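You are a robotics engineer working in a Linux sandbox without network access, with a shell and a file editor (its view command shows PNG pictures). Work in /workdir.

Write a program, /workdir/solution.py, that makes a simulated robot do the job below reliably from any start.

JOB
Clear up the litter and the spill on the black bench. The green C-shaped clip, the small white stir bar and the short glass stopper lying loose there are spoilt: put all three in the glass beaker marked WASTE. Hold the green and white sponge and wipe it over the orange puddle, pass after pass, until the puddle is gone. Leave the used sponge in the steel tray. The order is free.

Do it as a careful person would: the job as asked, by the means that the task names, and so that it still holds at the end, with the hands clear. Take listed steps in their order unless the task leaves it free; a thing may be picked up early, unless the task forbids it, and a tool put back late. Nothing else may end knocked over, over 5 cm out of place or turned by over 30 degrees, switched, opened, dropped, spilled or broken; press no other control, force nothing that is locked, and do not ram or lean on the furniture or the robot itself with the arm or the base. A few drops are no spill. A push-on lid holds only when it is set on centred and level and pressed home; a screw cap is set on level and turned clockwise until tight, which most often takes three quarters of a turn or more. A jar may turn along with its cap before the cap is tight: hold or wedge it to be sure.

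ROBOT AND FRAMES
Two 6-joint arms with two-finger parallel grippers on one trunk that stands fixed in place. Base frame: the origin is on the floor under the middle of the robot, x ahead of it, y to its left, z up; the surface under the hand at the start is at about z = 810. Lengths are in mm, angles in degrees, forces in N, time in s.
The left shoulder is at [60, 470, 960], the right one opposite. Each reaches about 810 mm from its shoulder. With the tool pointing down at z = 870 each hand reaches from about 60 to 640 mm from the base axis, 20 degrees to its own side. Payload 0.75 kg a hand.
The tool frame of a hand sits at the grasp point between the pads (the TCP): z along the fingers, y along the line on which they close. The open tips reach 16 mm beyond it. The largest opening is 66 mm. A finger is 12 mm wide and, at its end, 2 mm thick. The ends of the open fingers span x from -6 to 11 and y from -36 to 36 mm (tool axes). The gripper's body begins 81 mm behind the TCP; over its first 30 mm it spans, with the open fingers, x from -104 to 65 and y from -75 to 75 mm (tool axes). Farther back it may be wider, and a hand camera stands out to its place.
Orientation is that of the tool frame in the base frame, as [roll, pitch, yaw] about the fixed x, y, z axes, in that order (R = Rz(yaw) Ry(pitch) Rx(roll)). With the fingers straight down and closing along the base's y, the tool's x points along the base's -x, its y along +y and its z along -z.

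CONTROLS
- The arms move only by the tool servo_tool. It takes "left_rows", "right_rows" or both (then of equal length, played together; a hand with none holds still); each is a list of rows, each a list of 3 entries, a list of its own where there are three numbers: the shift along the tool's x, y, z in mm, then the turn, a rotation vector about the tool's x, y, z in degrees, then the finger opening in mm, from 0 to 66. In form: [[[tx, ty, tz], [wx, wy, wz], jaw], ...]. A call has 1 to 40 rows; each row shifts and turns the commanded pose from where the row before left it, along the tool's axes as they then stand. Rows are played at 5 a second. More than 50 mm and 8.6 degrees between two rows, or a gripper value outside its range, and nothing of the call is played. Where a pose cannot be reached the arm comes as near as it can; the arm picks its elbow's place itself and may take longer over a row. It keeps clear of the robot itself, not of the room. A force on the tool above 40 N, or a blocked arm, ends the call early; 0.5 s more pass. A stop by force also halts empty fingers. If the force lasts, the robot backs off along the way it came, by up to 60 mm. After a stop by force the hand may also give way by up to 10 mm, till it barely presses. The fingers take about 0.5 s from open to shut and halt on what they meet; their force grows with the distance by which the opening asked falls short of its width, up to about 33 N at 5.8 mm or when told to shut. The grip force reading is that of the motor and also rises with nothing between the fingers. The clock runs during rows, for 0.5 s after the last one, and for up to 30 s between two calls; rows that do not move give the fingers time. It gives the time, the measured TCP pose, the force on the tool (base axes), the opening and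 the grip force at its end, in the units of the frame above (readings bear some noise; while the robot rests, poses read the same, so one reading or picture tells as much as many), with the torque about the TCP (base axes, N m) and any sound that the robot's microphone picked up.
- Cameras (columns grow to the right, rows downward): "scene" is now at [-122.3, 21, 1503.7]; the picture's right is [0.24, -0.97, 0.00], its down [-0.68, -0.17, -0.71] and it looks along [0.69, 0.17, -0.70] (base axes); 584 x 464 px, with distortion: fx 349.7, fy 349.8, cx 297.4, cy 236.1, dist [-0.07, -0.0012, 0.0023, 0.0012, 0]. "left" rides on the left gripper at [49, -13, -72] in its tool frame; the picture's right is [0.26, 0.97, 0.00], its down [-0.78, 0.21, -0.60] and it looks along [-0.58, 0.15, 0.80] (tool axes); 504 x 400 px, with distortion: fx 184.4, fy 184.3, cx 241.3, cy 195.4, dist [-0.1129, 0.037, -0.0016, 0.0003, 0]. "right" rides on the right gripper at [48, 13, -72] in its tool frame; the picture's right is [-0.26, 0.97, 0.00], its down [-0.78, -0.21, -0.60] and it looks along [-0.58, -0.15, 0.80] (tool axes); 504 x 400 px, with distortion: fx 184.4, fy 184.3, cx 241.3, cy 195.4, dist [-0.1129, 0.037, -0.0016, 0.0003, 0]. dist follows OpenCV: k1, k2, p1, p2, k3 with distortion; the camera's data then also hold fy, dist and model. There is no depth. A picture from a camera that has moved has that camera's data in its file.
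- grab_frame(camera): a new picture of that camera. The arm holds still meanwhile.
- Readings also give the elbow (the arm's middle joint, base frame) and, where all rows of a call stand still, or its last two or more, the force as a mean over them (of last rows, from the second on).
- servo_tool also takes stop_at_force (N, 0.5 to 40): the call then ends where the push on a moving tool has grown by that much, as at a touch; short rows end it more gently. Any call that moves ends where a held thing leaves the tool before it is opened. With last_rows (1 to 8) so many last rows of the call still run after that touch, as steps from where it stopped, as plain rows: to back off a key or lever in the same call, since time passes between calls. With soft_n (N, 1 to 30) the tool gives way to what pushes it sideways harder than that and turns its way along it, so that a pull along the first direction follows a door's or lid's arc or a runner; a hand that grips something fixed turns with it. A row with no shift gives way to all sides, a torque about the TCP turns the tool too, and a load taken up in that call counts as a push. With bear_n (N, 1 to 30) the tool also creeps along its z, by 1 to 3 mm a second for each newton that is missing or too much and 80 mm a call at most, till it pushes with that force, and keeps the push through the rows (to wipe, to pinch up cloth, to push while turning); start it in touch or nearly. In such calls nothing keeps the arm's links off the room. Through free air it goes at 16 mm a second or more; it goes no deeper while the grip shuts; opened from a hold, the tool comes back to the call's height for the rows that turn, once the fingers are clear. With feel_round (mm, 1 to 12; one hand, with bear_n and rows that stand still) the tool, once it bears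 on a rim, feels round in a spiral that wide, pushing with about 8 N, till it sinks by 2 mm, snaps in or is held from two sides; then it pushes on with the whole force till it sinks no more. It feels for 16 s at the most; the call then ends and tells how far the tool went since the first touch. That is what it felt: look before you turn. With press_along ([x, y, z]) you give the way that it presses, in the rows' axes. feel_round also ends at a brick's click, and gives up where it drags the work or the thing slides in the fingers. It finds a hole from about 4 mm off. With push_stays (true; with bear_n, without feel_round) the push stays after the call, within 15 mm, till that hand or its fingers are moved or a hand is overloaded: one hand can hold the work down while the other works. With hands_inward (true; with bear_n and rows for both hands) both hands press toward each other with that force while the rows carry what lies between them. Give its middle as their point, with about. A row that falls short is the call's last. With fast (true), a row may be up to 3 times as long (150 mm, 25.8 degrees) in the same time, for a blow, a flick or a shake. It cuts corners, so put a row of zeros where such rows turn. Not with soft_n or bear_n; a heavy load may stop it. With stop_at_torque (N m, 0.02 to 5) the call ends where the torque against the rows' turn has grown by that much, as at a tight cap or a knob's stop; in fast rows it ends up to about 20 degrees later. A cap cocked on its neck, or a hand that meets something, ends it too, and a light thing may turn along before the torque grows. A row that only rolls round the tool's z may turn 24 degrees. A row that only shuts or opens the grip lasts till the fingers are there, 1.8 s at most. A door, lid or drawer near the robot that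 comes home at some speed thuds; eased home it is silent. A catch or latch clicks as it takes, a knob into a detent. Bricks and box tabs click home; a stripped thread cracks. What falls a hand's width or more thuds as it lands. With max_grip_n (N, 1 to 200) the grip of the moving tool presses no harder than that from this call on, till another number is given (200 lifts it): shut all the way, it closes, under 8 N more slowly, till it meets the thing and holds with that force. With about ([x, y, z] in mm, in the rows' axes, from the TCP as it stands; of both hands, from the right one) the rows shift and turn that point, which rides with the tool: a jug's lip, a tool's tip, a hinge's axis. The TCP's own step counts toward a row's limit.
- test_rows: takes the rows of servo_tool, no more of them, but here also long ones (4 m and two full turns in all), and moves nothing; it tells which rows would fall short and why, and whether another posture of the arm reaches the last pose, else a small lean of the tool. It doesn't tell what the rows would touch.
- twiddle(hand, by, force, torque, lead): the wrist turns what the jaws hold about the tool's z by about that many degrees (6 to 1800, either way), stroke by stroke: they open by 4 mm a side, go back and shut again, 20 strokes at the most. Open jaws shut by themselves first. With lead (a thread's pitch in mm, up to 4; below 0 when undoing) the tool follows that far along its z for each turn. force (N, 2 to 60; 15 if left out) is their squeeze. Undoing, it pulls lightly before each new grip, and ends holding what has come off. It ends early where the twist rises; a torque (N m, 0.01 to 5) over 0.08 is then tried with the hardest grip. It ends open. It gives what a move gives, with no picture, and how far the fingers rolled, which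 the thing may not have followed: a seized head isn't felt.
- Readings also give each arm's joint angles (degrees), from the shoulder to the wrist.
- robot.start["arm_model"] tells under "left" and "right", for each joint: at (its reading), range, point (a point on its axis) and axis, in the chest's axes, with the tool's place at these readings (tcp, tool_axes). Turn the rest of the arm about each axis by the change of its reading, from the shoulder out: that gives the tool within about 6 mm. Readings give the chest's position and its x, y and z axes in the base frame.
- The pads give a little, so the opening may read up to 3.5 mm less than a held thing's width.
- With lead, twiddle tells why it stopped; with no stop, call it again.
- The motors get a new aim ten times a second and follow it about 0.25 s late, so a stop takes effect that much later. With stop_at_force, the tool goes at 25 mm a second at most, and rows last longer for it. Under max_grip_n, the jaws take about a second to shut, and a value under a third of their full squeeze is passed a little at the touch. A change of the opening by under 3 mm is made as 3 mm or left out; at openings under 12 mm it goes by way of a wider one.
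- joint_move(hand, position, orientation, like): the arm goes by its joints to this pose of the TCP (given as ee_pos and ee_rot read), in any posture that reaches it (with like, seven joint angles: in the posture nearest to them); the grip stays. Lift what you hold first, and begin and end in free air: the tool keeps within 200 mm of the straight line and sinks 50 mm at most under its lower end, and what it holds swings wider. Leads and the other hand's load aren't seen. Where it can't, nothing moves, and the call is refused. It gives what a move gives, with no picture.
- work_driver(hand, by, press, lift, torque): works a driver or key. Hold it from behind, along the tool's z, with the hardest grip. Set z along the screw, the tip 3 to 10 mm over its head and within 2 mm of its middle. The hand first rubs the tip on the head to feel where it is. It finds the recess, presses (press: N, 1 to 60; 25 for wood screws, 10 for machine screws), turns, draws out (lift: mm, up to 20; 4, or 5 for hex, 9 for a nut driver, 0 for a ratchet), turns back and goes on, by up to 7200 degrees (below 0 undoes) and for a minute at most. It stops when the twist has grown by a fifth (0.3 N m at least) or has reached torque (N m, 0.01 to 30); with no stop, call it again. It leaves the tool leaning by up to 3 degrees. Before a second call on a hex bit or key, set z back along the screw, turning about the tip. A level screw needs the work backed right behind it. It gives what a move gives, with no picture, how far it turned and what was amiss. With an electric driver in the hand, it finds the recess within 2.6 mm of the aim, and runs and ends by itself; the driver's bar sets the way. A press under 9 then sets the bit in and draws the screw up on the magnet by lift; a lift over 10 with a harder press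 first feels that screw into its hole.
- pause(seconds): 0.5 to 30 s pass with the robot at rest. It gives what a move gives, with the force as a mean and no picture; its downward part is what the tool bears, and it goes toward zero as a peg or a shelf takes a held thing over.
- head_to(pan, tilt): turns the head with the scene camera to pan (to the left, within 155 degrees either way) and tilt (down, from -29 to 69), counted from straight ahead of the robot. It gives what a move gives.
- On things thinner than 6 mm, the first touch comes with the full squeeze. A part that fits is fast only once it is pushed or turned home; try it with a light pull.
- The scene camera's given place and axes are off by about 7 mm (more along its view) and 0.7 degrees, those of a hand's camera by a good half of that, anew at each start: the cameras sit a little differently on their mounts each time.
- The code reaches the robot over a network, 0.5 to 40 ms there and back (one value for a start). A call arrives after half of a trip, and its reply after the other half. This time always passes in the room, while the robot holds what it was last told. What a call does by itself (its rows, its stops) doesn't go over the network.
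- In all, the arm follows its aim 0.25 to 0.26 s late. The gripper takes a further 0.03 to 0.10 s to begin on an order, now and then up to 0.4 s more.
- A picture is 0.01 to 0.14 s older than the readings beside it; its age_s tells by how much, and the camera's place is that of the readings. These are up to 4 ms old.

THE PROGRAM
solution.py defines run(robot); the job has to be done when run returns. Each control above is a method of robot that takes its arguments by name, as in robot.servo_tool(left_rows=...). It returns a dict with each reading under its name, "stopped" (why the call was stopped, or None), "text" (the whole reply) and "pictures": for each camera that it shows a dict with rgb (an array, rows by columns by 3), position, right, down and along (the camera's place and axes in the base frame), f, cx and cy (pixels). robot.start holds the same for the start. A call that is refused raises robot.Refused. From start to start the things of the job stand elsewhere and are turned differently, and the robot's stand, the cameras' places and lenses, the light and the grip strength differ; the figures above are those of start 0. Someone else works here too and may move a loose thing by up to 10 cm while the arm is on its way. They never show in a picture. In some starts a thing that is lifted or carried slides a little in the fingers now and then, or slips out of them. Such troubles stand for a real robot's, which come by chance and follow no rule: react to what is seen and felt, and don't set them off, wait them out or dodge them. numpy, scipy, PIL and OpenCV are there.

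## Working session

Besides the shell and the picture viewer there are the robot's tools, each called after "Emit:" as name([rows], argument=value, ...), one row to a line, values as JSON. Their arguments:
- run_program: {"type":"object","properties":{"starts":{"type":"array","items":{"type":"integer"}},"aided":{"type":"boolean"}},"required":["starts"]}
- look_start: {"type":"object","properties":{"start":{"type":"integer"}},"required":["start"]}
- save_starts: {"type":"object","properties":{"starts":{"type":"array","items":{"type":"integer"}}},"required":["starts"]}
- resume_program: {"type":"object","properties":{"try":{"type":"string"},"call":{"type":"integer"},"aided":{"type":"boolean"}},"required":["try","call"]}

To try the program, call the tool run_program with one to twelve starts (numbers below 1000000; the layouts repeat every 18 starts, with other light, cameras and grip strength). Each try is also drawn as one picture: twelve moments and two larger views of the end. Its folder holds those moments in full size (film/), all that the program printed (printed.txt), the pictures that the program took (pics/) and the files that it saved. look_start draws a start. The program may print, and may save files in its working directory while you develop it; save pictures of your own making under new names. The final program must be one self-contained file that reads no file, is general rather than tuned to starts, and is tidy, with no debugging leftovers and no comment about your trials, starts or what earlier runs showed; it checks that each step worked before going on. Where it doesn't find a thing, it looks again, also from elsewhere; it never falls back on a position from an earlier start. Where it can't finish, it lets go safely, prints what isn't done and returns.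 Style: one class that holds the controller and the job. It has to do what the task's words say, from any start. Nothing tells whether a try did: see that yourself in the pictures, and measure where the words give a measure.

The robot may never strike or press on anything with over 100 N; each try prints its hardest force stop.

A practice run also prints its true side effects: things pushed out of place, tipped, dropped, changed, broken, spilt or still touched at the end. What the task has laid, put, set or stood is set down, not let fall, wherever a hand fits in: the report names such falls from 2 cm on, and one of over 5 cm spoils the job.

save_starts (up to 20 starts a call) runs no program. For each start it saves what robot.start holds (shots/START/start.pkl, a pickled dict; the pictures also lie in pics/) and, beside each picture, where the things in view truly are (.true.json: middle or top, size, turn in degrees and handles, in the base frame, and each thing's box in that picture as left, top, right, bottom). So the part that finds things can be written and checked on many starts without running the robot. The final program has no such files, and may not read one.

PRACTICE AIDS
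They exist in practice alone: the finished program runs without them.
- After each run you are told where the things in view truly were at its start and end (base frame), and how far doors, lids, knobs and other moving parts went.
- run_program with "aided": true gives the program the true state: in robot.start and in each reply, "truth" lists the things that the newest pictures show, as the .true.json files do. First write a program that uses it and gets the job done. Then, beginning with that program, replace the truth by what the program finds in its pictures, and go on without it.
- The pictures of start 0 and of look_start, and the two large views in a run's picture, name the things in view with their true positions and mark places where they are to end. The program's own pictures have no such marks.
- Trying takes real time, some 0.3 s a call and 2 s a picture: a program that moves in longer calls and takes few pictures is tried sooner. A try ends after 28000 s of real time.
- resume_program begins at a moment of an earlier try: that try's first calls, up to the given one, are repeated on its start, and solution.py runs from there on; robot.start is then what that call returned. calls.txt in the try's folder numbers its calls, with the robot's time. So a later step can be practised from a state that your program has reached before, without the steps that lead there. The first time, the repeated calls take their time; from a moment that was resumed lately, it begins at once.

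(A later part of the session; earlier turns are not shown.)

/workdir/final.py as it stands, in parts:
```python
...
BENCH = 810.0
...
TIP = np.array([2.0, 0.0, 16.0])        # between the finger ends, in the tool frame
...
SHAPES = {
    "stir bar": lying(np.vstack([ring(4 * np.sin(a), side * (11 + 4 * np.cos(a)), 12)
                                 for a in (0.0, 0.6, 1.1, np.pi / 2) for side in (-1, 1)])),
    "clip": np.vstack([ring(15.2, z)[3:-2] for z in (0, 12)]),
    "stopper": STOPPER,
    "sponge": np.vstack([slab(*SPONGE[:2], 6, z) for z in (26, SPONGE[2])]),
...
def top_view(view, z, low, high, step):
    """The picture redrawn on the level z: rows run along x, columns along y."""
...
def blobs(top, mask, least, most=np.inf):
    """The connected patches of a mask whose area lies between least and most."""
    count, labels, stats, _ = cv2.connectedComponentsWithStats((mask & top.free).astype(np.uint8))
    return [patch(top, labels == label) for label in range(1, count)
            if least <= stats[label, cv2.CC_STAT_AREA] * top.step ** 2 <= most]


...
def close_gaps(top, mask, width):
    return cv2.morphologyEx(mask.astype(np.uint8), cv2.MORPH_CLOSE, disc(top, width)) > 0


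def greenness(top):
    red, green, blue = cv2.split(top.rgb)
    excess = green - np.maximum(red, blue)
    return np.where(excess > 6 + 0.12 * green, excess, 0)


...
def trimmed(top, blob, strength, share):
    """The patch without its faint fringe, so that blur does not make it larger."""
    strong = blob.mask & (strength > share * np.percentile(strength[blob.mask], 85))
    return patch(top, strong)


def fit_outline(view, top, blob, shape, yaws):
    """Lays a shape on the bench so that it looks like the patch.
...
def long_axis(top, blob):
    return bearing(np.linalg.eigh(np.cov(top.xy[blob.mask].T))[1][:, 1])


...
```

```bash
cd /workdir && cat core.py
```

```text
"""Clears three bits of litter into the waste beaker, wipes up the puddle and
leaves the sponge in the steel tray. Lengths are in mm, angles in degrees."""
from itertools import groupby, product
from types import SimpleNamespace

import cv2
import numpy as np
from scipy.ndimage import gaussian_filter, map_coordinates
from scipy.optimize import least_squares
from scipy.spatial import cKDTree
from scipy.spatial.transform import Rotation

BENCH = 810.0
UP = np.array([0.0, 0.0, 1.0])
TIP = np.array([2.0, 0.0, 16.0])        # between the finger ends, in the tool frame
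OPEN = 66.0


# ---------------------------------------------------------------- geometry

def turn(vector):
    """Rotation matrix of a rotation vector in degrees."""
    return Rotation.from_rotvec(np.asarray(vector, float), degrees=True).as_matrix()


def heading(yaw):
    return np.array([np.cos(np.radians(yaw)), np.sin(np.radians(yaw))])


def bearing(vector):
    return np.degrees(np.arctan2(vector[1], vector[0]))


def wrap(angle, period=360.0):
    return (angle + period / 2) % period - period / 2


def ring(radius, z, count=24):
    return np.c_[radius * heading(np.arange(count) * 360 / count).T, np.full(count, z)]


def slab(length, width, corner, z):
    """Outline of a level rectangle with round corners."""
    arc = ring(corner, z)
    arc[:, :2] += np.sign(arc[:, :2].round(6)) * [length / 2 - corner, width / 2 - corner]
    return arc


def placed(points, xy, yaw):
    """Points of a thing that rests on the bench at xy, turned by yaw."""
    return points @ turn(UP * yaw).T + [xy[0], xy[1], BENCH]


def lying(points, tilt=90.0):
    """An upright shape laid down along its x axis."""
    points = points @ turn([0, tilt, 0]).T
    return points - [(points[:, 0].min() + points[:, 0].max()) / 2, 0, points[:, 2].min()]


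SPONGE = np.array([92.5, 62.5, 32.0])
STOPPER = np.vstack([ring(15.7, 1), ring(15.7, 6), ring(10, 36)])
SHAPES = {
    "stir bar": lying(np.vstack([ring(4 * np.sin(a), side * (11 + 4 * np.cos(a)), 12)
                                 for a in (0.0, 0.6, 1.1, np.pi / 2) for side in (-1, 1)])),
    "clip": np.vstack([ring(15.2, z)[3:-2] for z in (0, 12)]),
    "stopper": STOPPER,
    "sponge": np.vstack([slab(*SPONGE[:2], 6, z) for z in (26, SPONGE[2])]),
    "tray": slab(232, 172, 22, 41),
}
RIM_RADIUS, RIM_HEIGHT, BEAKER_RADIUS = 41.0, 105.0, 36.0
# The height at which each thing is measured in a picture.
LEVELS = {"stopper": 14, "clip": 6, "stir bar": 4, "sponge": 31, "puddle": 0, "beaker": RIM_HEIGHT, "tray": 41}

# Edges of a finger that the hand camera sees against the background: (x, y from
# the finger's face, z) at either end, and the number of points taken along it.
FINGER_EDGES = [((-23.3, 5.7, -42), (-2.8, 0.1, 16), 14),
                ((-2.8, 0.1, 16), (7.1, 0.1, 16), 4),
                ((7.1, 1.6, 16), (12.7, 14.1, -12), 9)]
# Corners of a finger's cross-section from its end to its root: z, two of x, two of y.
FINGER_SECTIONS = np.array([(-55, -28, 34, 6, 28), (-32, -20, 24, 4, 22), (-12, -13, 15, 3, 14), (16, -3, 7, 0, 2)])
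FINGER = np.array([[np.interp(z, *FINGER_SECTIONS.T[[0, column]]) for column in (x, y, 0)]
                   for z in np.linspace(-55, 16, 11) for x in (1, 2) for y in (3, 4)])


def finger_points(width, side):
    return (FINGER + [0, width / 2, 0]) * [1, side, 1]


# ---------------------------------------------------------------- pictures

def project(view, points):
    """Pixels of points given in the frame in which the view's pose is known."""
    local = (np.asarray(points, float) - view.position) @ view.axes
    depth = np.maximum(local[..., 2], 1e-3)
    x, y = local[..., 0] / depth, local[..., 1] / depth
    k1, k2, p1, p2, k3 = view.dist
    r2 = x * x + y * y
    near = np.minimum(r2, 4.0)
    gain = 1 + near * (k1 + near * (k2 + near * k3))
    x, y = (x * gain + 2 * p1 * x * y * (r2 < 4) + p2 * (r2 + 2 * x * x) * (r2 < 4),
            y * gain + p1 * (r2 + 2 * y * y) * (r2 < 4) + 2 * p2 * x * y * (r2 < 4))
    return np.stack([x * view.focal[0] + view.centre[0], y * view.focal[1] + view.centre[1]], -1)


def cast(view, points, z):
    """Where the camera's rays through the points meet the level z."""
    rays = np.asarray(points, float) - view.position
    return view.position[:2] + rays[..., :2] * (z - view.position[2]) / rays[..., 2:]


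def grain_at(view, xy, height=0.0):
    """The size of a pixel at a place."""
    return np.linalg.norm(np.r_[xy, BENCH + height] - view.position) / view.focal[0]


def make_view(picture):
    rgb = np.ascontiguousarray(picture["rgb"], np.uint8)
    axes = np.array([picture["right"], picture["down"], picture["along"]], float).T
    free = np.zeros(rgb.shape[:2], np.uint8)
    free[2:-2, 2:-2] = 1
    return SimpleNamespace(rgb=rgb, free=free, position=np.array(picture["position"], float),
                           axes=Rotation.from_matrix(axes).as_matrix(),
                           focal=(picture["f"], picture.get("fy", picture["f"])),
                           centre=(picture["cx"], picture["cy"]),
                           dist=np.array(picture.get("dist", np.zeros(5)), float))


def top_view(view, z, low, high, step):
    """The picture redrawn on the level z: rows run along x, columns along y."""
    xs, ys = (np.arange(low[i], high[i], step) for i in (0, 1))
    grid = np.stack(np.meshgrid(xs, ys, [z], indexing="ij"), -1)[:, :, 0]
    pixels = np.clip(project(view, grid), -9, 9999).astype(np.float32)
    rgb = cv2.remap(view.rgb, pixels, None, cv2.INTER_LINEAR).astype(np.float32)
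    free = cv2.remap(view.free, pixels, None, cv2.INTER_NEAREST)
    fringe = cv2.erode(free, np.ones((7, 7), np.uint8), borderValue=0) == 0
    return SimpleNamespace(rgb=cv2.GaussianBlur(rgb, (0, 0), 0.9), free=free > 0, fringe=fringe,
                           xy=grid[..., :2], step=step, z=z)


def disc(top, diameter):
    size = int(diameter / top.step) // 2 * 2 + 1
    return cv2.getStructuringElement(cv2.MORPH_ELLIPSE, (size, size))


def patch(top, mask):
    """Size, middle and outline of a mask, and where the outline borders on the unseen."""
    edge = mask & ~(cv2.erode(mask.astype(np.uint8), np.ones((3, 3), np.uint8), borderValue=0) > 0)
    return SimpleNamespace(mask=mask, area=mask.sum() * top.step ** 2, middle=top.xy[mask].mean(0),
                           outline=top.xy[edge], cut=top.fringe[edge])


def blobs(top, mask, least, most=np.inf):
    """The connected patches of a mask whose area lies between least and most."""
    count, labels, stats, _ = cv2.connectedComponentsWithStats((mask & top.free).astype(np.uint8))
    return [patch(top, labels == label) for label in range(1, count)
            if least <= stats[label, cv2.CC_STAT_AREA] * top.step ** 2 <= most]


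def grow(top, mask, by):
    return cv2.dilate(mask.astype(np.uint8), disc(top, 2 * by)) > 0


def close_gaps(top, mask, width):
    return cv2.morphologyEx(mask.astype(np.uint8), cv2.MORPH_CLOSE, disc(top, width)) > 0


def greenness(top):
    red, green, blue = cv2.split(top.rgb)
    excess = green - np.maximum(red, blue)
    return np.where(excess > 6 + 0.12 * green, excess, 0)


def orangeness(top):
    red, green, blue = cv2.split(top.rgb)
    excess = red - blue
    return np.where((excess > 12 + 0.22 * red) & (red > 1.08 * green) & (green > blue), excess, 0)


def bench_level(top, values):
    """What the values are on the bare bench under every point, things taken out."""
    if not top.free.any():
        return values
    usual = np.percentile(values[top.free], 40)
    level = np.full_like(values, usual)
    bare = top.free & (values < 2.2 * usual + 10)
    for _ in range(3):
        weight = cv2.GaussianBlur(bare.astype(np.float32), (0, 0), 12 / top.step)
        level = (cv2.GaussianBlur(values * bare, (0, 0), 12 / top.step) + 0.02 * usual) / (weight + 0.02)
        bare = top.free & (values < 1.3 * level + 6)
    return level


def paleness(top):
    """By how much every point is whiter than the bench or the puddle under it."""
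    white = top.rgb.min(2)
    level = bench_level(top, white)
    orange = orangeness(top) > 0
    if orange.sum() * top.step ** 2 > 50:
        level = np.where(grow(top, orange, 2 * top.step), np.maximum(level, np.median(white[orange])), level)
    pale = white - level
    return np.where((pale > 7 + 0.25 * level) & ~grow(top, greenness(top) > 0, 2 * top.step), pale, 0)


def trimmed(top, blob, strength, share):
    """The patch without its faint fringe, so that blur does not make it larger."""
    strong = blob.mask & (strength > share * np.percentile(strength[blob.mask], 85))
    return patch(top, strong)


def fit_outline(view, top, blob, shape, yaws):
    """Lays a shape on the bench so that it looks like the patch.

    Both are compared by how far they reach in 48 directions. Gives the place,
    the turn, by how much the patch is larger, and the remaining misfit."""
    ways = heading(np.arange(48) * 7.5)
    reach = blob.outline @ ways
    seen = ~(blob.cut[:, None] & (reach > reach.max(0) - top.step)).any(0)
    if seen.sum() < 20:
        return None
    reach = reach.max(0) + top.step / 2

    def misfit(guess):
        drawn = cast(view, placed(shape, guess[:2], guess[2]), top.z)
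        return ((drawn @ ways).max(0) + guess[3] - reach)[seen]

    def residual(guess):
        return np.r_[misfit(guess), guess[3] * (0.2 if seen.all() else 2.0), 1e-4 * guess[2]]

    best = min((least_squares(residual, [*blob.middle, yaw, 0.0], loss="soft_l1", max_nfev=25)
                for yaw in yaws), key=lambda fit: fit.cost).x
    return SimpleNamespace(xy=best[:2], yaw=best[2], grown=best[3], whole=bool(seen.all()),
                           misfit=float(np.sqrt(np.mean(misfit(best) ** 2))), area=blob.area,
                           grain=grain_at(view, best[:2]))


def long_axis(top, blob):
    return bearing(np.linalg.eigh(np.cov(top.xy[blob.mask].T))[1][:, 1])


def gap_side(top, blob):
    """The way in which the clip's opening faces."""
    points = top.xy[blob.mask]
    return bearing((points.min(0) + points.max(0)) / 2 - points.mean(0))


def find_things(view, name, low, high):
    """All that looks like the named thing within a rectangle of the bench."""
    step = float(np.clip(0.55 * grain_at(view, (low + high) / 2), 0.4, 1.6))
    top = top_view(view, BENCH + LEVELS[name], low, high, step)
    found = []
    if name in ("sponge", "clip"):
        strength = greenness(top)
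        for blob in blobs(top, close_gaps(top, strength > 0, 3), 60):
            if (blob.area > 1800) == (name == "sponge"):
                blob = trimmed(top, blob, strength, 0.4)
                yaw = long_axis(top, blob) if name == "sponge" else gap_side(top, blob)
                found.append(fit_outline(view, top, blob, SHAPES[name], [yaw]))
    else:
        strength = paleness(top)
        for blob in blobs(top, close_gaps(top, strength > 0, 4), 100, 2500):
            peak = np.percentile(strength[blob.mask], 85)
            blob = trimmed(top, blob, strength, 0.45 if name == "stir bar" else 0.15)
            fit = fit_outline(view, top, blob, SHAPES[name], [long_axis(top, blob)])
            if fit:
                fit.peak = peak
            found.append(fit)
    return [fit for fit in found if fit]


def find_puddle(view, low, high):
    top = top_view(view, BENCH, low, high, 1.5)
    strength = orangeness(top)
    found = [trimmed(top, blob, strength, 0.5) for blob in blobs(top, strength > 0, 800)]
    return [SimpleNamespace(xy=blob.middle, yaw=0.0, points=top.xy[blob.mask] - blob.middle, area=blob.area,
                            whole=not blob.cut.any(), grain=grain_at(view, blob.middle)) for blob in found]


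def find_wet(view, spill):
    """The points on and round a spill that still have a tinge of its colour."""
    top = top_view(view, BENCH, spill.min(0) - 60, spill.max(0) + 60, 1.5)
    red, _, blue = cv2.split(cv2.GaussianBlur(top.rgb, (0, 0), 1.5))
    tinge = (red - blue) / (red + blue + 20)
    low, usual = np.percentile(tinge[top.free], [10, 50])
    near = cKDTree(spill).query(top.xy)[0] < 35
    wet = blobs(top, near & (tinge > usual + max(0.05, 3.5 * (usual - low))), 20)
    return np.vstack([top.xy[blob.mask] for blob in wet] + [np.zeros((0, 2))])


def find_tray(view, low, high):
    top = top_view(view, BENCH + LEVELS["tray"], low, high, 1.6)
    white = top.rgb.min(2)
    bright = (white > 35 + 2 * np.percentile(white[top.free], 25)).astype(np.uint8)
    bright = cv2.morphologyEx(bright, cv2.MORPH_OPEN, disc(top, 6)) > 0
    found = [fit_outline(view, top, blob, SHAPES["tray"], [long_axis(top, blob)])
             for blob in blobs(top, bright, 12000, 50000)]
    return [fit for fit in found if fit]


def ridges(top, width):
    """How far thin bright lines stand out, from 0 to 1."""
    grey = top.rgb.min(2)
    under = cv2.morphologyEx(grey, cv2.MORPH_OPEN, disc(top, width))
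    return np.clip((grey - under) / (14 + 0.35 * under), 0, 1) * top.free


def circle_score(top, lines, radius, width):
    """For every point, how much of a circle round it is drawn in the lines."""
    span = np.arange(-int((radius + 3 * width) / top.step), int((radius + 3 * width) / top.step) + 1)
    off = np.hypot(*np.meshgrid(span, span)) * top.step - radius
    on, beside = (np.abs(off) < width / 2) * 1.0, (np.abs(off - 1.8 * width) < width / 2) * 1.0
    kernel = (on / on.sum() - beside / beside.sum()).astype(np.float32)
    return cv2.filter2D(lines, -1, kernel, borderType=cv2.BORDER_CONSTANT)


def fit_rim(top, lines, xy, width):
    """Fits a circle to the brightest line near the rim that is expected round xy."""
    ways = heading(np.arange(72) * 5.0).T
    circle = np.r_[xy, RIM_RADIUS]
    for span in (2 * width, width):
        radii = circle[2] + np.arange(-span, span, 0.25)
        points = circle[:2] + ways[:, None] * radii[:, None]
        cells = np.moveaxis((points - top.xy[0, 0]) / top.step, -1, 0)
        grey = map_coordinates(top.rgb.min(2), cells, order=1)
        best = (np.arange(len(ways)), (grey * np.hanning(len(radii)) ** 0.3).argmax(1))
        drawn = map_coordinates(lines, cells, order=1)[best] > 0.4
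        if drawn.sum() < 12:
            return None
        rim = points[best][drawn]
        fit = least_squares(lambda c: np.r_[np.linalg.norm(rim - c[:2], axis=1) - c[2], c[2] - RIM_RADIUS],
                            circle, loss="cauchy", f_scale=0.3 * width)
        circle = fit.x
    share = float((np.abs(fit.fun[:-1]) < 0.5 * width).sum() / len(ways))
    return SimpleNamespace(xy=circle[:2], yaw=0.0, grown=circle[2] - RIM_RADIUS, share=share, whole=share > 0.5)


def find_beaker(view, low, high):
    """Places that show a bright rim above a round foot, the likeliest first."""
    grain = grain_at(view, (low + high) / 2, RIM_HEIGHT)
    step, width = float(np.clip(0.6 * grain, 0.7, 1.5)), 2.5 + 0.8 * grain
    foot, rim = (top_view(view, BENCH + z, low - 55, high + 55, step) for z in (2, RIM_HEIGHT))
    lines = ridges(rim, 5 + 3 * grain)
    score = (circle_score(rim, lines, RIM_RADIUS, width)
             + 0.6 * circle_score(foot, ridges(foot, 8 + 4 * grain), BEAKER_RADIUS - 2, 1.5 * width))
    found = []
    for _ in range(3):
        peak = np.unravel_index(score.argmax(), score.shape)
        fit = fit_rim(rim, lines, rim.xy[peak], width)
        if fit:
            fit.score, fit.grain = float(score[peak]), grain
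            found.append(fit)
        score[np.linalg.norm(rim.xy - rim.xy[peak], axis=2) < 30] = -1
    return found
```

```bash
cd /workdir && sed -n 300,345p cleaner.py; echo; diff <(sed -n '/^class BenchCleaner/,$p' runs/011_start5/solution.py | sed '/development only/,$d') <(sed -n '/^class BenchCleaner/,$p' cleaner.py); grep -n STRADDLE runs/011_start5/solution.py; ls runs; cat runs/014_start7/printed.txt runs/014_start17/printed.txt; cat wander.py
```

```text
    def plan_grasp(self, name):
        """The best height and orientation for taking a thing."""
        fit, grip, obstacles = self.things[name], GRIPS[name], self.obstacles(name)
        if name == "sponge":
            costs = {lean: self.plan_rest(lean)[0] for lean in range(0, 33, 4)}
            choices = [(costs[lean], pointing(fit.yaw + twist, lean)) for lean in costs for twist in (0, 180)]
        elif name == "stopper":
            choices = [(abs(lean - BEAKER_LEAN), pointing(yaw, lean))
                       for yaw in range(0, 360, 15) for lean in (0, 7, BEAKER_LEAN, 22, 30)]
        else:
            leans = [(0, 0)] + [(lean, outward(fit.xy) + side) for lean in (8, 16, 24, 32) for side in (0, -60, 60)]
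            choices = [(0.5 * abs(askew) + 0.4 * lean, pointing(fit.yaw + twist + askew, lean, toward))
                       for twist in (0, 180) for askew in (0, -15, 15, -30, 30) for lean, toward in leans]
        points, plans = hand_points(grip.opening), []
        for cost, rotation in choices:
            height = max(grip.height, abs(rotation[2, 1]) * grip.opening / 2 + abs(rotation[2, 0]) * 5 + 0.8)
            cost += awkwardness(tips_at(fit.xy, height, rotation), points, obstacles) + 4 * (height - grip.height)
            plans.append((cost, height, rotation))
        return min(plans, key=lambda plan: plan[0])[1:]

    def plan_rest(self, lean):
        """The cost, place and orientation of setting the sponge in the tray, held with this lean."""
        tray, plans = self.things["tray"], []
        frame = turn(UP * tray.yaw)[:2, :2]
        for along, across, twist in product(range(-35, 36, 7), (-12, 0, 12), range(-40, 41, 8)):
            xy, yaw = tray.xy + frame @ (along, across), outward(tray.xy) + twist
            corners = (placed(SHAPES["sponge"], xy, yaw)[:, :2] - tray.xy) @ frame
            spare = (TRAY_FLOOR / 2 - np.abs(corners)).min()
            reach = stretch(tips_at(xy, GRIPS["sponge"].height, pointing(yaw, lean)))
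            plans.append((2 * max(15 - spare, 0) + max(reach - EASY_REACH, 0) + 20 * max(reach - FULL_REACH, 0)
                          + 0.3 * lean + 0.02 * abs(along), xy, pointing(yaw, lean)))
        return min(plans, key=lambda plan: plan[0])

    def plan_shove(self, goal):
        """The first and last pose of the shove, on the side of the sponge that has more room."""
        middle = goal[0] + goal[1] @ TIP + UP * (SHOVE_HEIGHT - GRIPS["sponge"].height)
        obstacles, plans = self.obstacles("sponge"), []
        for side in (-1, 1):
            across, finger, poses = side * goal[1][:, 1], TIP - (0, side * OPEN / 2, 0), []
            for shove, roll in zip(SHOVE, (SHOVE_ROLL, 0)):
                rotation = turn(roll * np.cross(across, UP)) @ goal[1]
                poses.append((middle + across * (shove - OPEN / 2) - rotation @ finger, rotation))
            plans.append((sum(awkwardness(pose, hand_points(OPEN), obstacles) for pose in poses), poses))
        return min(plans, key=lambda plan: plan[0])[1]


288,292c288,291
<     def plan_straddle(self, goal):
<         """Poses that get the fingers round the sponge, which is nearly as wide as they open.
< 
<         One finger goes down beside it and shoves it along, which leaves all the room to the other."""
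<         middle, obstacles, plans = goal[0] + goal[1] @ TIP, self.obstacles("sponge"), []
---
>     def plan_shove(self, goal):
>         """The first and last pose of the shove, on the side of the sponge that has more room."""
>         middle = goal[0] + goal[1] @ TIP + UP * (SHOVE_HEIGHT - GRIPS["sponge"].height)
>         obstacles, plans = self.obstacles("sponge"), []
295c294
<             for shove, height, roll in STRADDLE:
---
>             for shove, roll in zip(SHOVE, (SHOVE_ROLL, 0)):
297,298c296
<                 end = middle + across * (shove - SPONGE[1] / 2) + UP * (height - GRIPS["sponge"].height)
<                 poses.append((end - rotation @ finger, rotation))
---
>                 poses.append((middle + across * (shove - OPEN / 2) - rotation @ finger, rotation))
366a365,377
>     def straddle(self, goal):
>         """Gets the fingers round the sponge, which is as wide as they open. Gives the pose for the grasp.
> 
>         While one finger shoves the sponge, the other comes down right past its far edge."""
>         first, last = self.plan_shove(goal)
>         self.settle(first, (30.0, 24.0, 20.0, 18.0, 17.0))
>         self.sink(first, [8.0, 2.0])
>         self.step(last, stride=1.5)
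>         position, rotation = self.pose()
>         goal = tips_at(position + rotation @ TIP, (goal[0] + goal[1] @ TIP)[2] - BENCH, goal[1])
>         self.set_jaw(SNUG)
>         return goal
> 
371a383
>         over = grip.top - grip.height
373,379c385,386
<             poses = self.plan_straddle(raised(goal, floor))
<             self.settle(poses[0], (12.0, 6.0, 2.0, 0.0, 0.0))
<             for goal in poses[1:]:
<                 self.step(goal)
<                 if self.miss(goal)[0] > 3:
<                     self.step(goal)
<             fit.xy, heights = (goal[0] + goal[1] @ TIP)[:2], []
---
>             goal = self.straddle(raised(goal, floor))
>             fit.xy = (goal[0] + goal[1] @ TIP)[:2]
381d387
<             over = grip.top - grip.height
383,384c389
<             heights = [over / 2, 2.0]
<         if not self.sink(goal, heights):
---
>         if not self.sink(goal, [over / 2 if name != "sponge" else 7.0, 2.0]):
561,562d565
< 
< 
543:STRADDLE = [(-6, 44, 13), (-6, 33, 13), (-6, 24, 13), (1, 23, 13), (6, 22, 13), (9, 17, 13), (12, 12, 13),
867:            for shove, height, roll in STRADDLE:
002_start0
003_start0
003_start13
003_start4
004_start0
005_start1
005_start3
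005_start7
005_start8
007_start0
008_start10
009_start1
009_start3
009_start8
010_start11
010_start12
010_start13
010_start2
010_start4
010_start5
010_start6
010_start7
010_start9
011_start10
011_start13
011_start14
011_start15
011_start16
011_start17
011_start5
011_start7
012_start10
012_start17
012_start7
013_start17
013_start7
014_start13
014_start17
014_start7
0 [e-0.4 z33 top2 f0.0] [e1.0 z27 top4 f0.1] [e0.5 z25 top4 f0.0] after 0.0
1 [e2.1 z33 top0 f0.1] [e0.0 z29 top3 f0.0] [e0.1 z23 top5 f0.0] after 0.0
-1 [e-2.4 z33 top0 f0.1] [e-0.3 z27 top2 f0.1] [e0.6 z24 top3 f0.0] after 0.0
2 [e2.6 z33 top0 f0.0] [e2.5 z28 top1 f0.1] [e2.1 z24 top3 f0.1] after 0.0
-2 [e-0.9 z34 top0 f0.2] [e-2.1 z29 top0 f0.1] [e-5.0 z25 top0 f0.0] after 0.0
3 [e4.5 z32 top0 f0.1] [e4.4 z28 top2 f0.1] [e2.4 z23 top7 f0.0] after 0.0
-3 [e-3.0 z32 top0 f0.0] [e-4.0 z29 top0 f0.0] [e-2.0 z23 top1 f0.0] after 0.0
4.5 [e6.4 z34 top0 f0.0] [e4.8 z28 top3 f0.1] [e5.1 z24 top6 f0.1] after 0.0
-4.5 [e-5.0 z34 top0 f0.0] [e-2.9 z29 top4 f0.0] [e-5.2 z24 top2 f0.0] after 0.0
0 [e0.4 z32 top0 f0.0] [e1.2 z28 top0 f0.0] [e1.1 z22 top0 f0.0] after 0.0
Not done: the stopper is not known to be in the beaker; the clip is not known to be in the beaker; the stir bar is not known to be in the beaker; the puddle is not wiped up; the sponge is not in the tray
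0 [e-0.8 z32 top0 f0.1] [e0.5 z27 top0 f0.1] [e-0.3 z23 top0 f0.1] after 0.0
1 [e2.2 z33 top0 f0.1] [e0.8 z28 top2 f0.1] [e-0.7 z23 top6 f0.0] after 0.0
-1 [e-0.9 z32 top0 f0.1] [e-0.5 z28 top0 f0.1] [e-0.7 z23 top0 f0.1] after 0.0
2 [e2.0 z33 top0 f0.1] [e2.4 z27 top0 f0.1] [e1.9 z23 top2 f0.0] after 0.0
-2 [e-1.0 z32 top0 f0.1] [e-1.7 z28 top0 f0.1] [e-1.6 z23 top0 f0.1] after 0.0
3 [e3.2 z33 top0 f0.0] [e2.5 z29 top1 f0.0] [e3.4 z22 top2 f0.1] after 0.0
-3 [e-3.0 z32 top0 f0.0] [e-2.8 z28 top1 f0.1] [e-2.6 z23 top2 f0.1] after 0.0
4.5 [e5.4 z33 top0 f0.0] [e3.6 z28 top4 f0.0] [e5.0 z23 top3 f0.1] after 32.0
lost
Not done: the stopper is not known to be in the beaker; the clip is not known to be in the beaker; the stir bar is not known to be in the beaker; the puddle is not wiped up; the sponge is not in the tray
import pickle,glob,sys,numpy as np
from final import *
np.set_printoptions(suppress=True,linewidth=220,precision=2)
def jac(st):
    p,R,ax,pts=st;tip=p+R@TIP
    return np.vstack([np.cross(ax,tip-pts).T*np.pi/180,ax.T])
for r in ['runs/014_start7','runs/014_start17']:
    L=pickle.load(open(r+'/log.pkl','rb'));model=L[0][2]['arm_model']['left'];prev=L[0][2]
    print(r)
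    for n,(name,k,c) in enumerate(L):
        if name!='servo_tool' or 'left_rows' not in k: continue
        p,R=read_pose(prev);P,Q=p.copy(),R.copy()
        for t,w,j in k['left_rows']: P=P+Q@t;Q=Q@turn(w)
        d=np.r_[P+Q@TIP-p-R@TIP,Rotation.from_matrix(Q@R.T).as_rotvec(degrees=True)]
        p2,R2=read_pose(c);got=p2+R2@TIP-p-R@TIP
        dq=np.linalg.solve(jac(posture(prev,model)),d)
        gq=(np.array(c['left_joint angles'])-prev['left_joint angles'])[JOINTS]
        if 38<n<66 and np.linalg.norm(d[:3])<25: print(n,'cmd',d[:3],'got',got,'| dq',dq,'got',gq)
        prev=c
    print(prev['left_joint angles'])
```

```bash
cd /workdir && grep -v "miss\|#" runs/014_start13/log.txt | tail -30; ls runs/014_start13 runs/014_start13/pics; cat shots/0/*scene.true.json | head -150
```

```text
> calibrate_mount []
   mount [ 46.3 -14.1 -74.8] share 0.95
< calibrate_mount None
SURVEY ['stopper', 'clip', 'stir bar', 'sponge', 'puddle', 'beaker', 'tray'] views 4 rays 17 errors [-0.4  0.1 -0.1  2.3 -1.4 -0.1 -0.   0.3  0.   0.5  0.1  0.  -0.2  0.  -0.1  0.1 -0.8 -1.3]
    stopper [262.   70.9] grain 2.4 yaw -170 grown 2.3 misfit 0.48 merit 0.76 whole 1 ERR [ 3.  -6.1]
    clip [318.3 101.1] grain 1.6 yaw 96 grown 0.7 misfit 0.55 merit 0.83 whole 1 ERR [ 3.3 -5.9]
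    stir bar [408.6  72.8] grain 1.6 yaw 167 grown 0.6 misfit 0.23 merit 0.89 whole 1 ERR [ 3.6 -6.2]
    sponge [297.8 204.4] grain 2.5 yaw 85 grown 0.8 misfit 0.70 merit 0.83 whole 1 ERR [ 3.8 -4.6]
    puddle [407.7 160.2] grain 1.5 yaw 0 grown 0.0 misfit 0.00 merit 0.95 whole 1 
    beaker [497.3 249.6] grain 1.0 yaw 0 grown 0.7 misfit 1.00 merit 1.00 whole 1 ERR [ 3.3 -6.4]
    tray [ 306.4 -158.2] grain 2.5 yaw 90 grown 1.0 misfit 0.96 merit 0.89 whole 1 ERR [ 1.4 -8.2]
   sight 0.3 sponge [298.1 204.4] grain 1.2 yaw 84 grown 0.7 misfit 0.30 merit 0.47 whole 0 ERR [ 4.1 -4.6]
   sight None sponge [298.1 204.4] grain 1.2 yaw 84 grown 0.7 misfit 0.30 merit 0.47 whole 0 ERR [ 4.1 -4.6]
Traceback (most recent call last):
  File "solution.py", line 1197, in run
    try: _run(spy)
         ~~~~^^^^^
  File "solution.py", line 1137, in run
    BenchCleaner(robot).run()
    ~~~~~~~~~~~~~~~~~~~~~~~^^
  File "solution.py", line 1126, in run
    self.work()
    ~~~~~~~~~^^
  File "solution.py", line 1208, in _work
    goal = self.close_in('sponge'); R = goal[1]; rec = []
                                        ~~~~^^^
TypeError: 'NoneType' object is not subscriptable

cpu 8
runs/014_start13:
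calls.txt
film
film.png
log.pkl
log.txt
pics
printed.txt
solution.py

runs/014_start13/pics:
000_left.json
000_left.png
000_right.json
000_right.png
000_scene.json
000_scene.png
006_left.json
006_left.png
008_left.json
008_left.png
011_scene.json
011_scene.png
013_left.json
013_left.png
015_left.json
015_left.png
018_left.json
018_left.png
022_left.json
022_left.png
024_left.json
024_left.pngcat: 'shots/0/*scene.true.json': No such file or directory
```

```bash
cd /workdir && python3 -c "
import cv2,numpy as np
a=[cv2.imread('runs/014_start13/pics/0%d_left.png'%i) for i in (22,24)]
cv2.imwrite('my/t1.png',cv2.resize(np.hstack(a),None,fx=1.5,fy=1.5))
import pickle
from final import *
rec=pickle.load(open('runs/014_start7/rec.pkl','rb'))
ims=[]
for r in rec[:9]:
    im=r[1][:,:,::-1].copy();cv2.putText(im,'e %.1f top %.0f'%(r[0],r[-1]['top_z']-842),(10,30),0,0.9,(0,255,255),2);ims.append(im)
cv2.imwrite('my/t2.png',np.vstack([np.hstack(ims[i:i+3]) for i in (0,3,6)]))
print(rec[0][-1])
"; ls shots/0 shots/0/pics
```

```text
{'name': 'sponge', 'centre': [301.0, 344.0, 828.0], 'corners': [[353.0, 361.0, 817.0], [266.0, 386.0, 819.0], [250.0, 326.0, 838.0], [335.0, 302.0, 838.0]], 'top_z': 846.0}
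shots/0:
pics
start.pkl

shots/0/pics:
000_left.json
000_left.png
000_left.true.json
000_right.json
000_right.png
000_right.true.json
000_scene.json
000_scene.png
000_scene.true.json
```

View /workdir/my/t1.png

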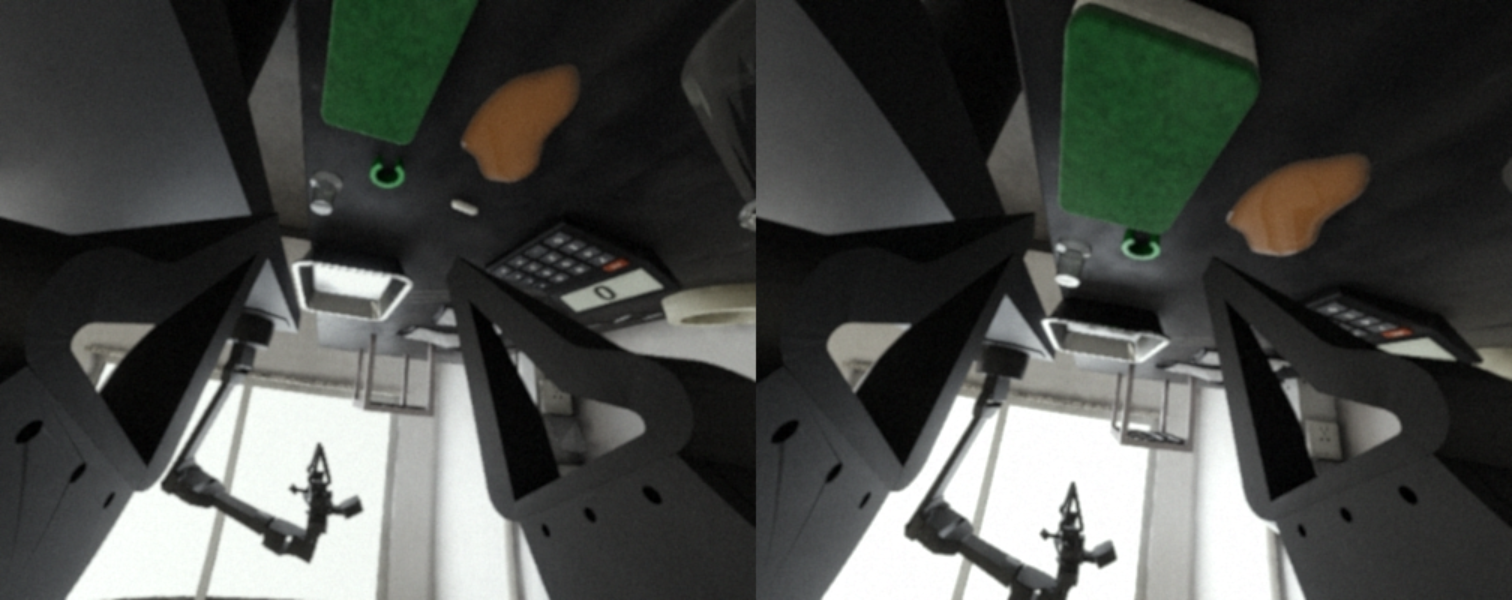

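View /workdir/my/t2.png

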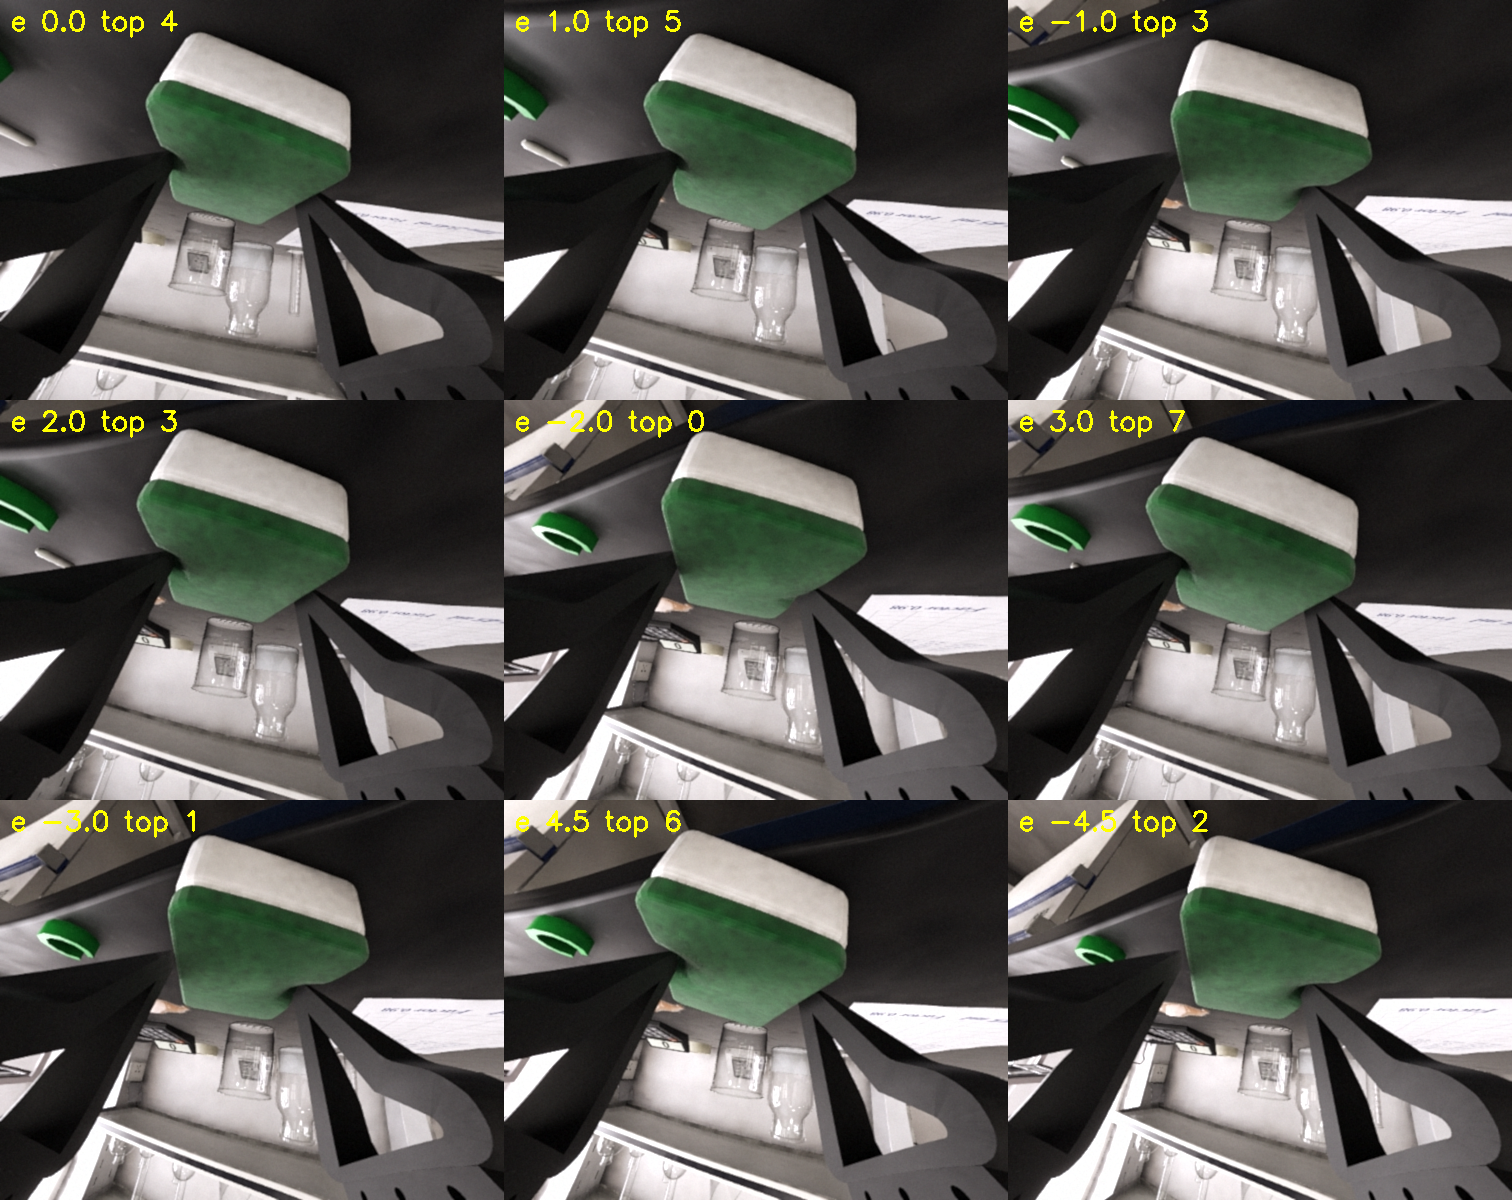

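```bash
cd /workdir && python3 -c "
import cv2,numpy as np
import pickle
from final import *
rec=pickle.load(open('runs/014_start17/rec.pkl','rb'))
ims=[]
for r in rec[:8]:
    im=r[1][:260,70:420,::-1].copy();cv2.putText(im,'e %.1f top %.0f'%(r[0],r[-1]['top_z']-842),(10,20),0,0.7,(0,255,255),2);ims.append(im)
    print(r[0],r[-1])
cv2.imwrite('my/t2.png',np.vstack([np.hstack(ims[i:i+4]) for i in (0,4)]))
"
```

```text
0 {'name': 'sponge', 'centre': [288.0, 400.0, 826.0], 'corners': [[318.0, 355.0, 813.0], [318.0, 445.0, 813.0], [258.0, 445.0, 813.0], [258.0, 355.0, 827.0]], 'top_z': 842.0}
1 {'name': 'sponge', 'centre': [280.0, 413.0, 829.0], 'corners': [[312.0, 369.0, 820.0], [310.0, 459.0, 820.0], [248.0, 457.0, 838.0], [250.0, 368.0, 838.0]], 'top_z': 848.0}
-1 {'name': 'sponge', 'centre': [279.0, 413.0, 826.0], 'corners': [[310.0, 369.0, 813.0], [307.0, 459.0, 813.0], [247.0, 457.0, 827.0], [250.0, 367.0, 839.0]], 'top_z': 842.0}
2 {'name': 'sponge', 'centre': [271.0, 413.0, 827.0], 'corners': [[305.0, 370.0, 816.0], [299.0, 460.0, 816.0], [238.0, 456.0, 839.0], [243.0, 367.0, 839.0]], 'top_z': 844.0}
-2 {'name': 'sponge', 'centre': [267.0, 427.0, 826.0], 'corners': [[299.0, 384.0, 813.0], [294.0, 473.0, 813.0], [235.0, 470.0, 813.0], [240.0, 380.0, 827.0]], 'top_z': 842.0}
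3 {'name': 'sponge', 'centre': [260.0, 425.0, 827.0], 'corners': [[294.0, 383.0, 816.0], [287.0, 473.0, 815.0], [226.0, 467.0, 838.0], [233.0, 379.0, 839.0]], 'top_z': 844.0}
-3 {'name': 'sponge', 'centre': [259.0, 425.0, 827.0], 'corners': [[293.0, 384.0, 839.0], [286.0, 472.0, 839.0], [224.0, 468.0, 816.0], [232.0, 378.0, 816.0]], 'top_z': 844.0}
4.5 {'name': 'sponge', 'centre': [250.0, 425.0, 827.0], 'corners': [[285.0, 383.0, 817.0], [277.0, 473.0, 817.0], [215.0, 466.0, 837.0], [223.0, 379.0, 838.0]], 'top_z': 845.0}
```

View /workdir/my/t2.png

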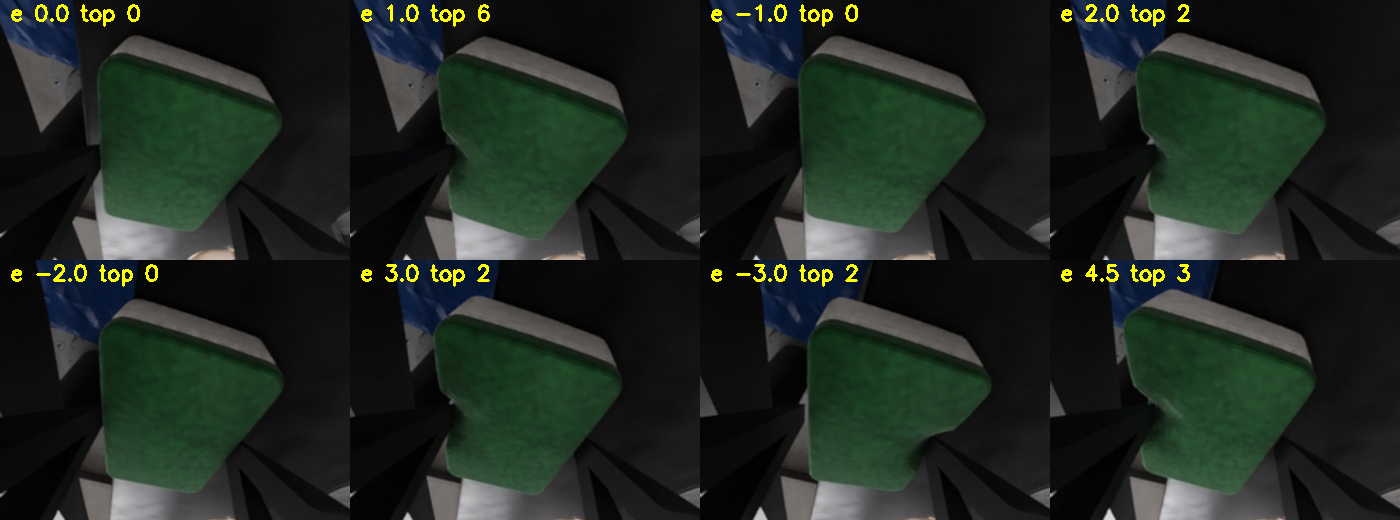

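```bash
cd /workdir && cat > notch.py <<'E'
import cv2,numpy as np,pickle,sys
from final import *
np.set_printoptions(suppress=True,linewidth=220,precision=1)
def measure(v,pose):
    p,R=pose;tip=p+R@TIP
    top=top_view(v,BENCH+31,tip[:2]-80,tip[:2]+80,0.5)
    s=greenness(top);b=max(blobs(top,close_gaps(top,s>0,3),500),key=lambda b:b.area)
    b=trimmed(top,b,s,0.3)
    fit=fit_outline(v,top,b,SHAPES['sponge'],[long_axis(top,b)])
    ay=R[:2,1]/np.linalg.norm(R[:2,1]);ax=np.array([ay[1],-ay[0]])
    pts=top.xy[b.mask]-tip[:2];a,c=pts@ax,pts@ay
    out=[]
    for side in(-1,1):
        out.append([ (side*c[np.abs(a-k)<0.6]).max(initial=0) for k in (-32,-24,-16,-8,0,8,16,24,32)])
    return fit,(fit.xy-tip[:2])@ay,np.array(out)
if __name__=='__main__':
  for run in sys.argv[1:]:
    for e,rgb,free,pos,axes,focal,centre,dist,pose,t in pickle.load(open('runs/%s/rec.pkl'%run,'rb')):
        free=np.ones_like(free)
        v=SimpleNamespace(rgb=rgb,free=free,position=pos,axes=axes,focal=focal,centre=centre,dist=dist)
        fit,off,out=measure(v,pose)
        print('%4.1f top %d off %5.1f grown %.1f misfit %.2f'%(e,t['top_z']-842,off,fit.grown,fit.misfit),out[0],out[1])
E
python3 notch.py 014_start7 014_start17
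```

```text
 0.0 top 4 off   0.8 grown 2.6 misfit 3.78 [34.1 33.1 24.3 23.2 33.  33.7 34.2 34.2 33.6] [36.8 37.7 36.5 36.6 35.7 33.6 35.  34.1 33.5]
 1.0 top 5 off  -1.3 grown 0.6 misfit 2.58 [35.1 32.7 23.7 28.7 32.8 33.7 34.6 34.2 34. ] [36.9 37.8 38.  38.2 37.2 36.8 36.8 37.1 37.2]
-1.0 top 3 off   1.4 grown 0.1 misfit 2.15 [29.8 29.5 29.5 29.  28.4 29.4 29.5 29.4 29.5] [34.4 33.2 21.9 21.6 28.9 31.4 33.1 33.7 32.9]
 2.0 top 3 off  -1.1 grown 1.5 misfit 2.67 [36.2 34.5 24.7 23.1 33.2 34.2 34.9 35.1 34.4] [33.7 33.1 33.5 32.3 31.6 32.3 31.9 31.7 31.4]
-2.0 top 0 off   1.4 grown -2.1 misfit 0.77 [30.7 30.1 29.8 28.9 29.2 29.1 28.8 28.7 28.2] [32.7 32.8 31.3 28.8 27.5 31.1 32.5 33.  32.2]
 3.0 top 7 off  -1.0 grown 1.7 misfit 3.89 [35.9 34.5 25.2 22.9 33.1 34.1 35.2 35.1 35. ] [36.6 39.6 39.9 40.2 39.8 38.8 37.7 38.3 38.3]
-3.0 top 1 off   3.0 grown -2.4 misfit 0.91 [27.7 27.5 27.  26.9 27.2 27.2 27.2 27.3 26.9] [34.5 29.  21.8 24.1 29.4 31.8 33.6 33.5 33.1]
 4.5 top 6 off  -3.6 grown 1.4 misfit 4.45 [37.7 35.  23.4 26.6 33.1 35.4 37.7 37.4 37.3] [33.7 34.6 34.1 34.5 33.3 33.1 32.8 33.4 33.2]
-4.5 top 2 off   4.7 grown -2.0 misfit 1.25 [26.6 26.5 25.8 25.5 25.5 25.2 25.2 25.3 25. ] [36.4 31.1 21.6 25.1 30.8 34.5 35.9 36.3 35.9]
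 0.0 top 0 off   1.0 grown -2.3 misfit 1.31 [31.4 31.  30.4 26.3 29.8 30.  29.9 29.9 29.4] [33.4 33.7 32.6 30.9 32.5 32.1 32.6 32.4 32.2]
 0.0 top 0 off  -0.0 grown -0.7 misfit 0.52 [31.7 31.8 31.4 31.9 31.5 31.6 31.6 31.7 31.3] [32.3 32.2 32.1 31.6 31.5 31.4 31.4 31.3 30.7]
 1.0 top 6 off  -0.2 grown 2.4 misfit 3.35 [35.1 34.7 29.3 25.9 30.5 32.6 33.7 34.3 34.4] [32.9 32.8 32.7 33.1 32.5 32.4 32.3 32.2 32.6]
-1.0 top 0 off   0.8 grown -0.5 misfit 0.48 [31.7 31.9 31.6 30.8 31.  31.2 30.9 31.2 30.9] [32.9 32.7 32.9 32.7 32.5 32.3 32.1 32.4 32.2]
 2.0 top 2 off  -2.1 grown 0.5 misfit 1.29 [35.8 35.3 29.7 26.6 30.6 33.  33.9 34.9 34.8] [30.3 30.4 29.9 30.5 30.1 29.6 29.7 29.8 29.8]
-2.0 top 0 off   0.9 grown -0.4 misfit 0.43 [31.6 31.5 31.3 30.7 30.5 30.4 30.3 30.6 30.5] [33.  33.1 32.8 31.9 32.5 32.7 32.8 32.5 32.6]
 3.0 top 2 off  -3.2 grown 0.3 misfit 0.82 [36.1 35.8 28.3 26.  30.1 33.3 34.9 36.  35.6] [29.1 29.  28.8 28.7 28.6 28.5 28.4 28.2 28.1]
-3.0 top 2 off   2.9 grown 0.0 misfit 1.42 [29.  28.7 28.3 28.  28.1 28.3 28.4 28.6 28.7] [35.7 35.1 27.9 23.2 24.6 30.9 33.8 34.7 35. ]
 4.5 top 3 off  -5.7 grown 1.0 misfit 1.81 [39.  38.6 31.3 26.9 31.1 34.3 38.  38.7 38.8] [26.3 26.6 26.5 26.3 26.1 26.4 26.2 26.1 25.9]
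```

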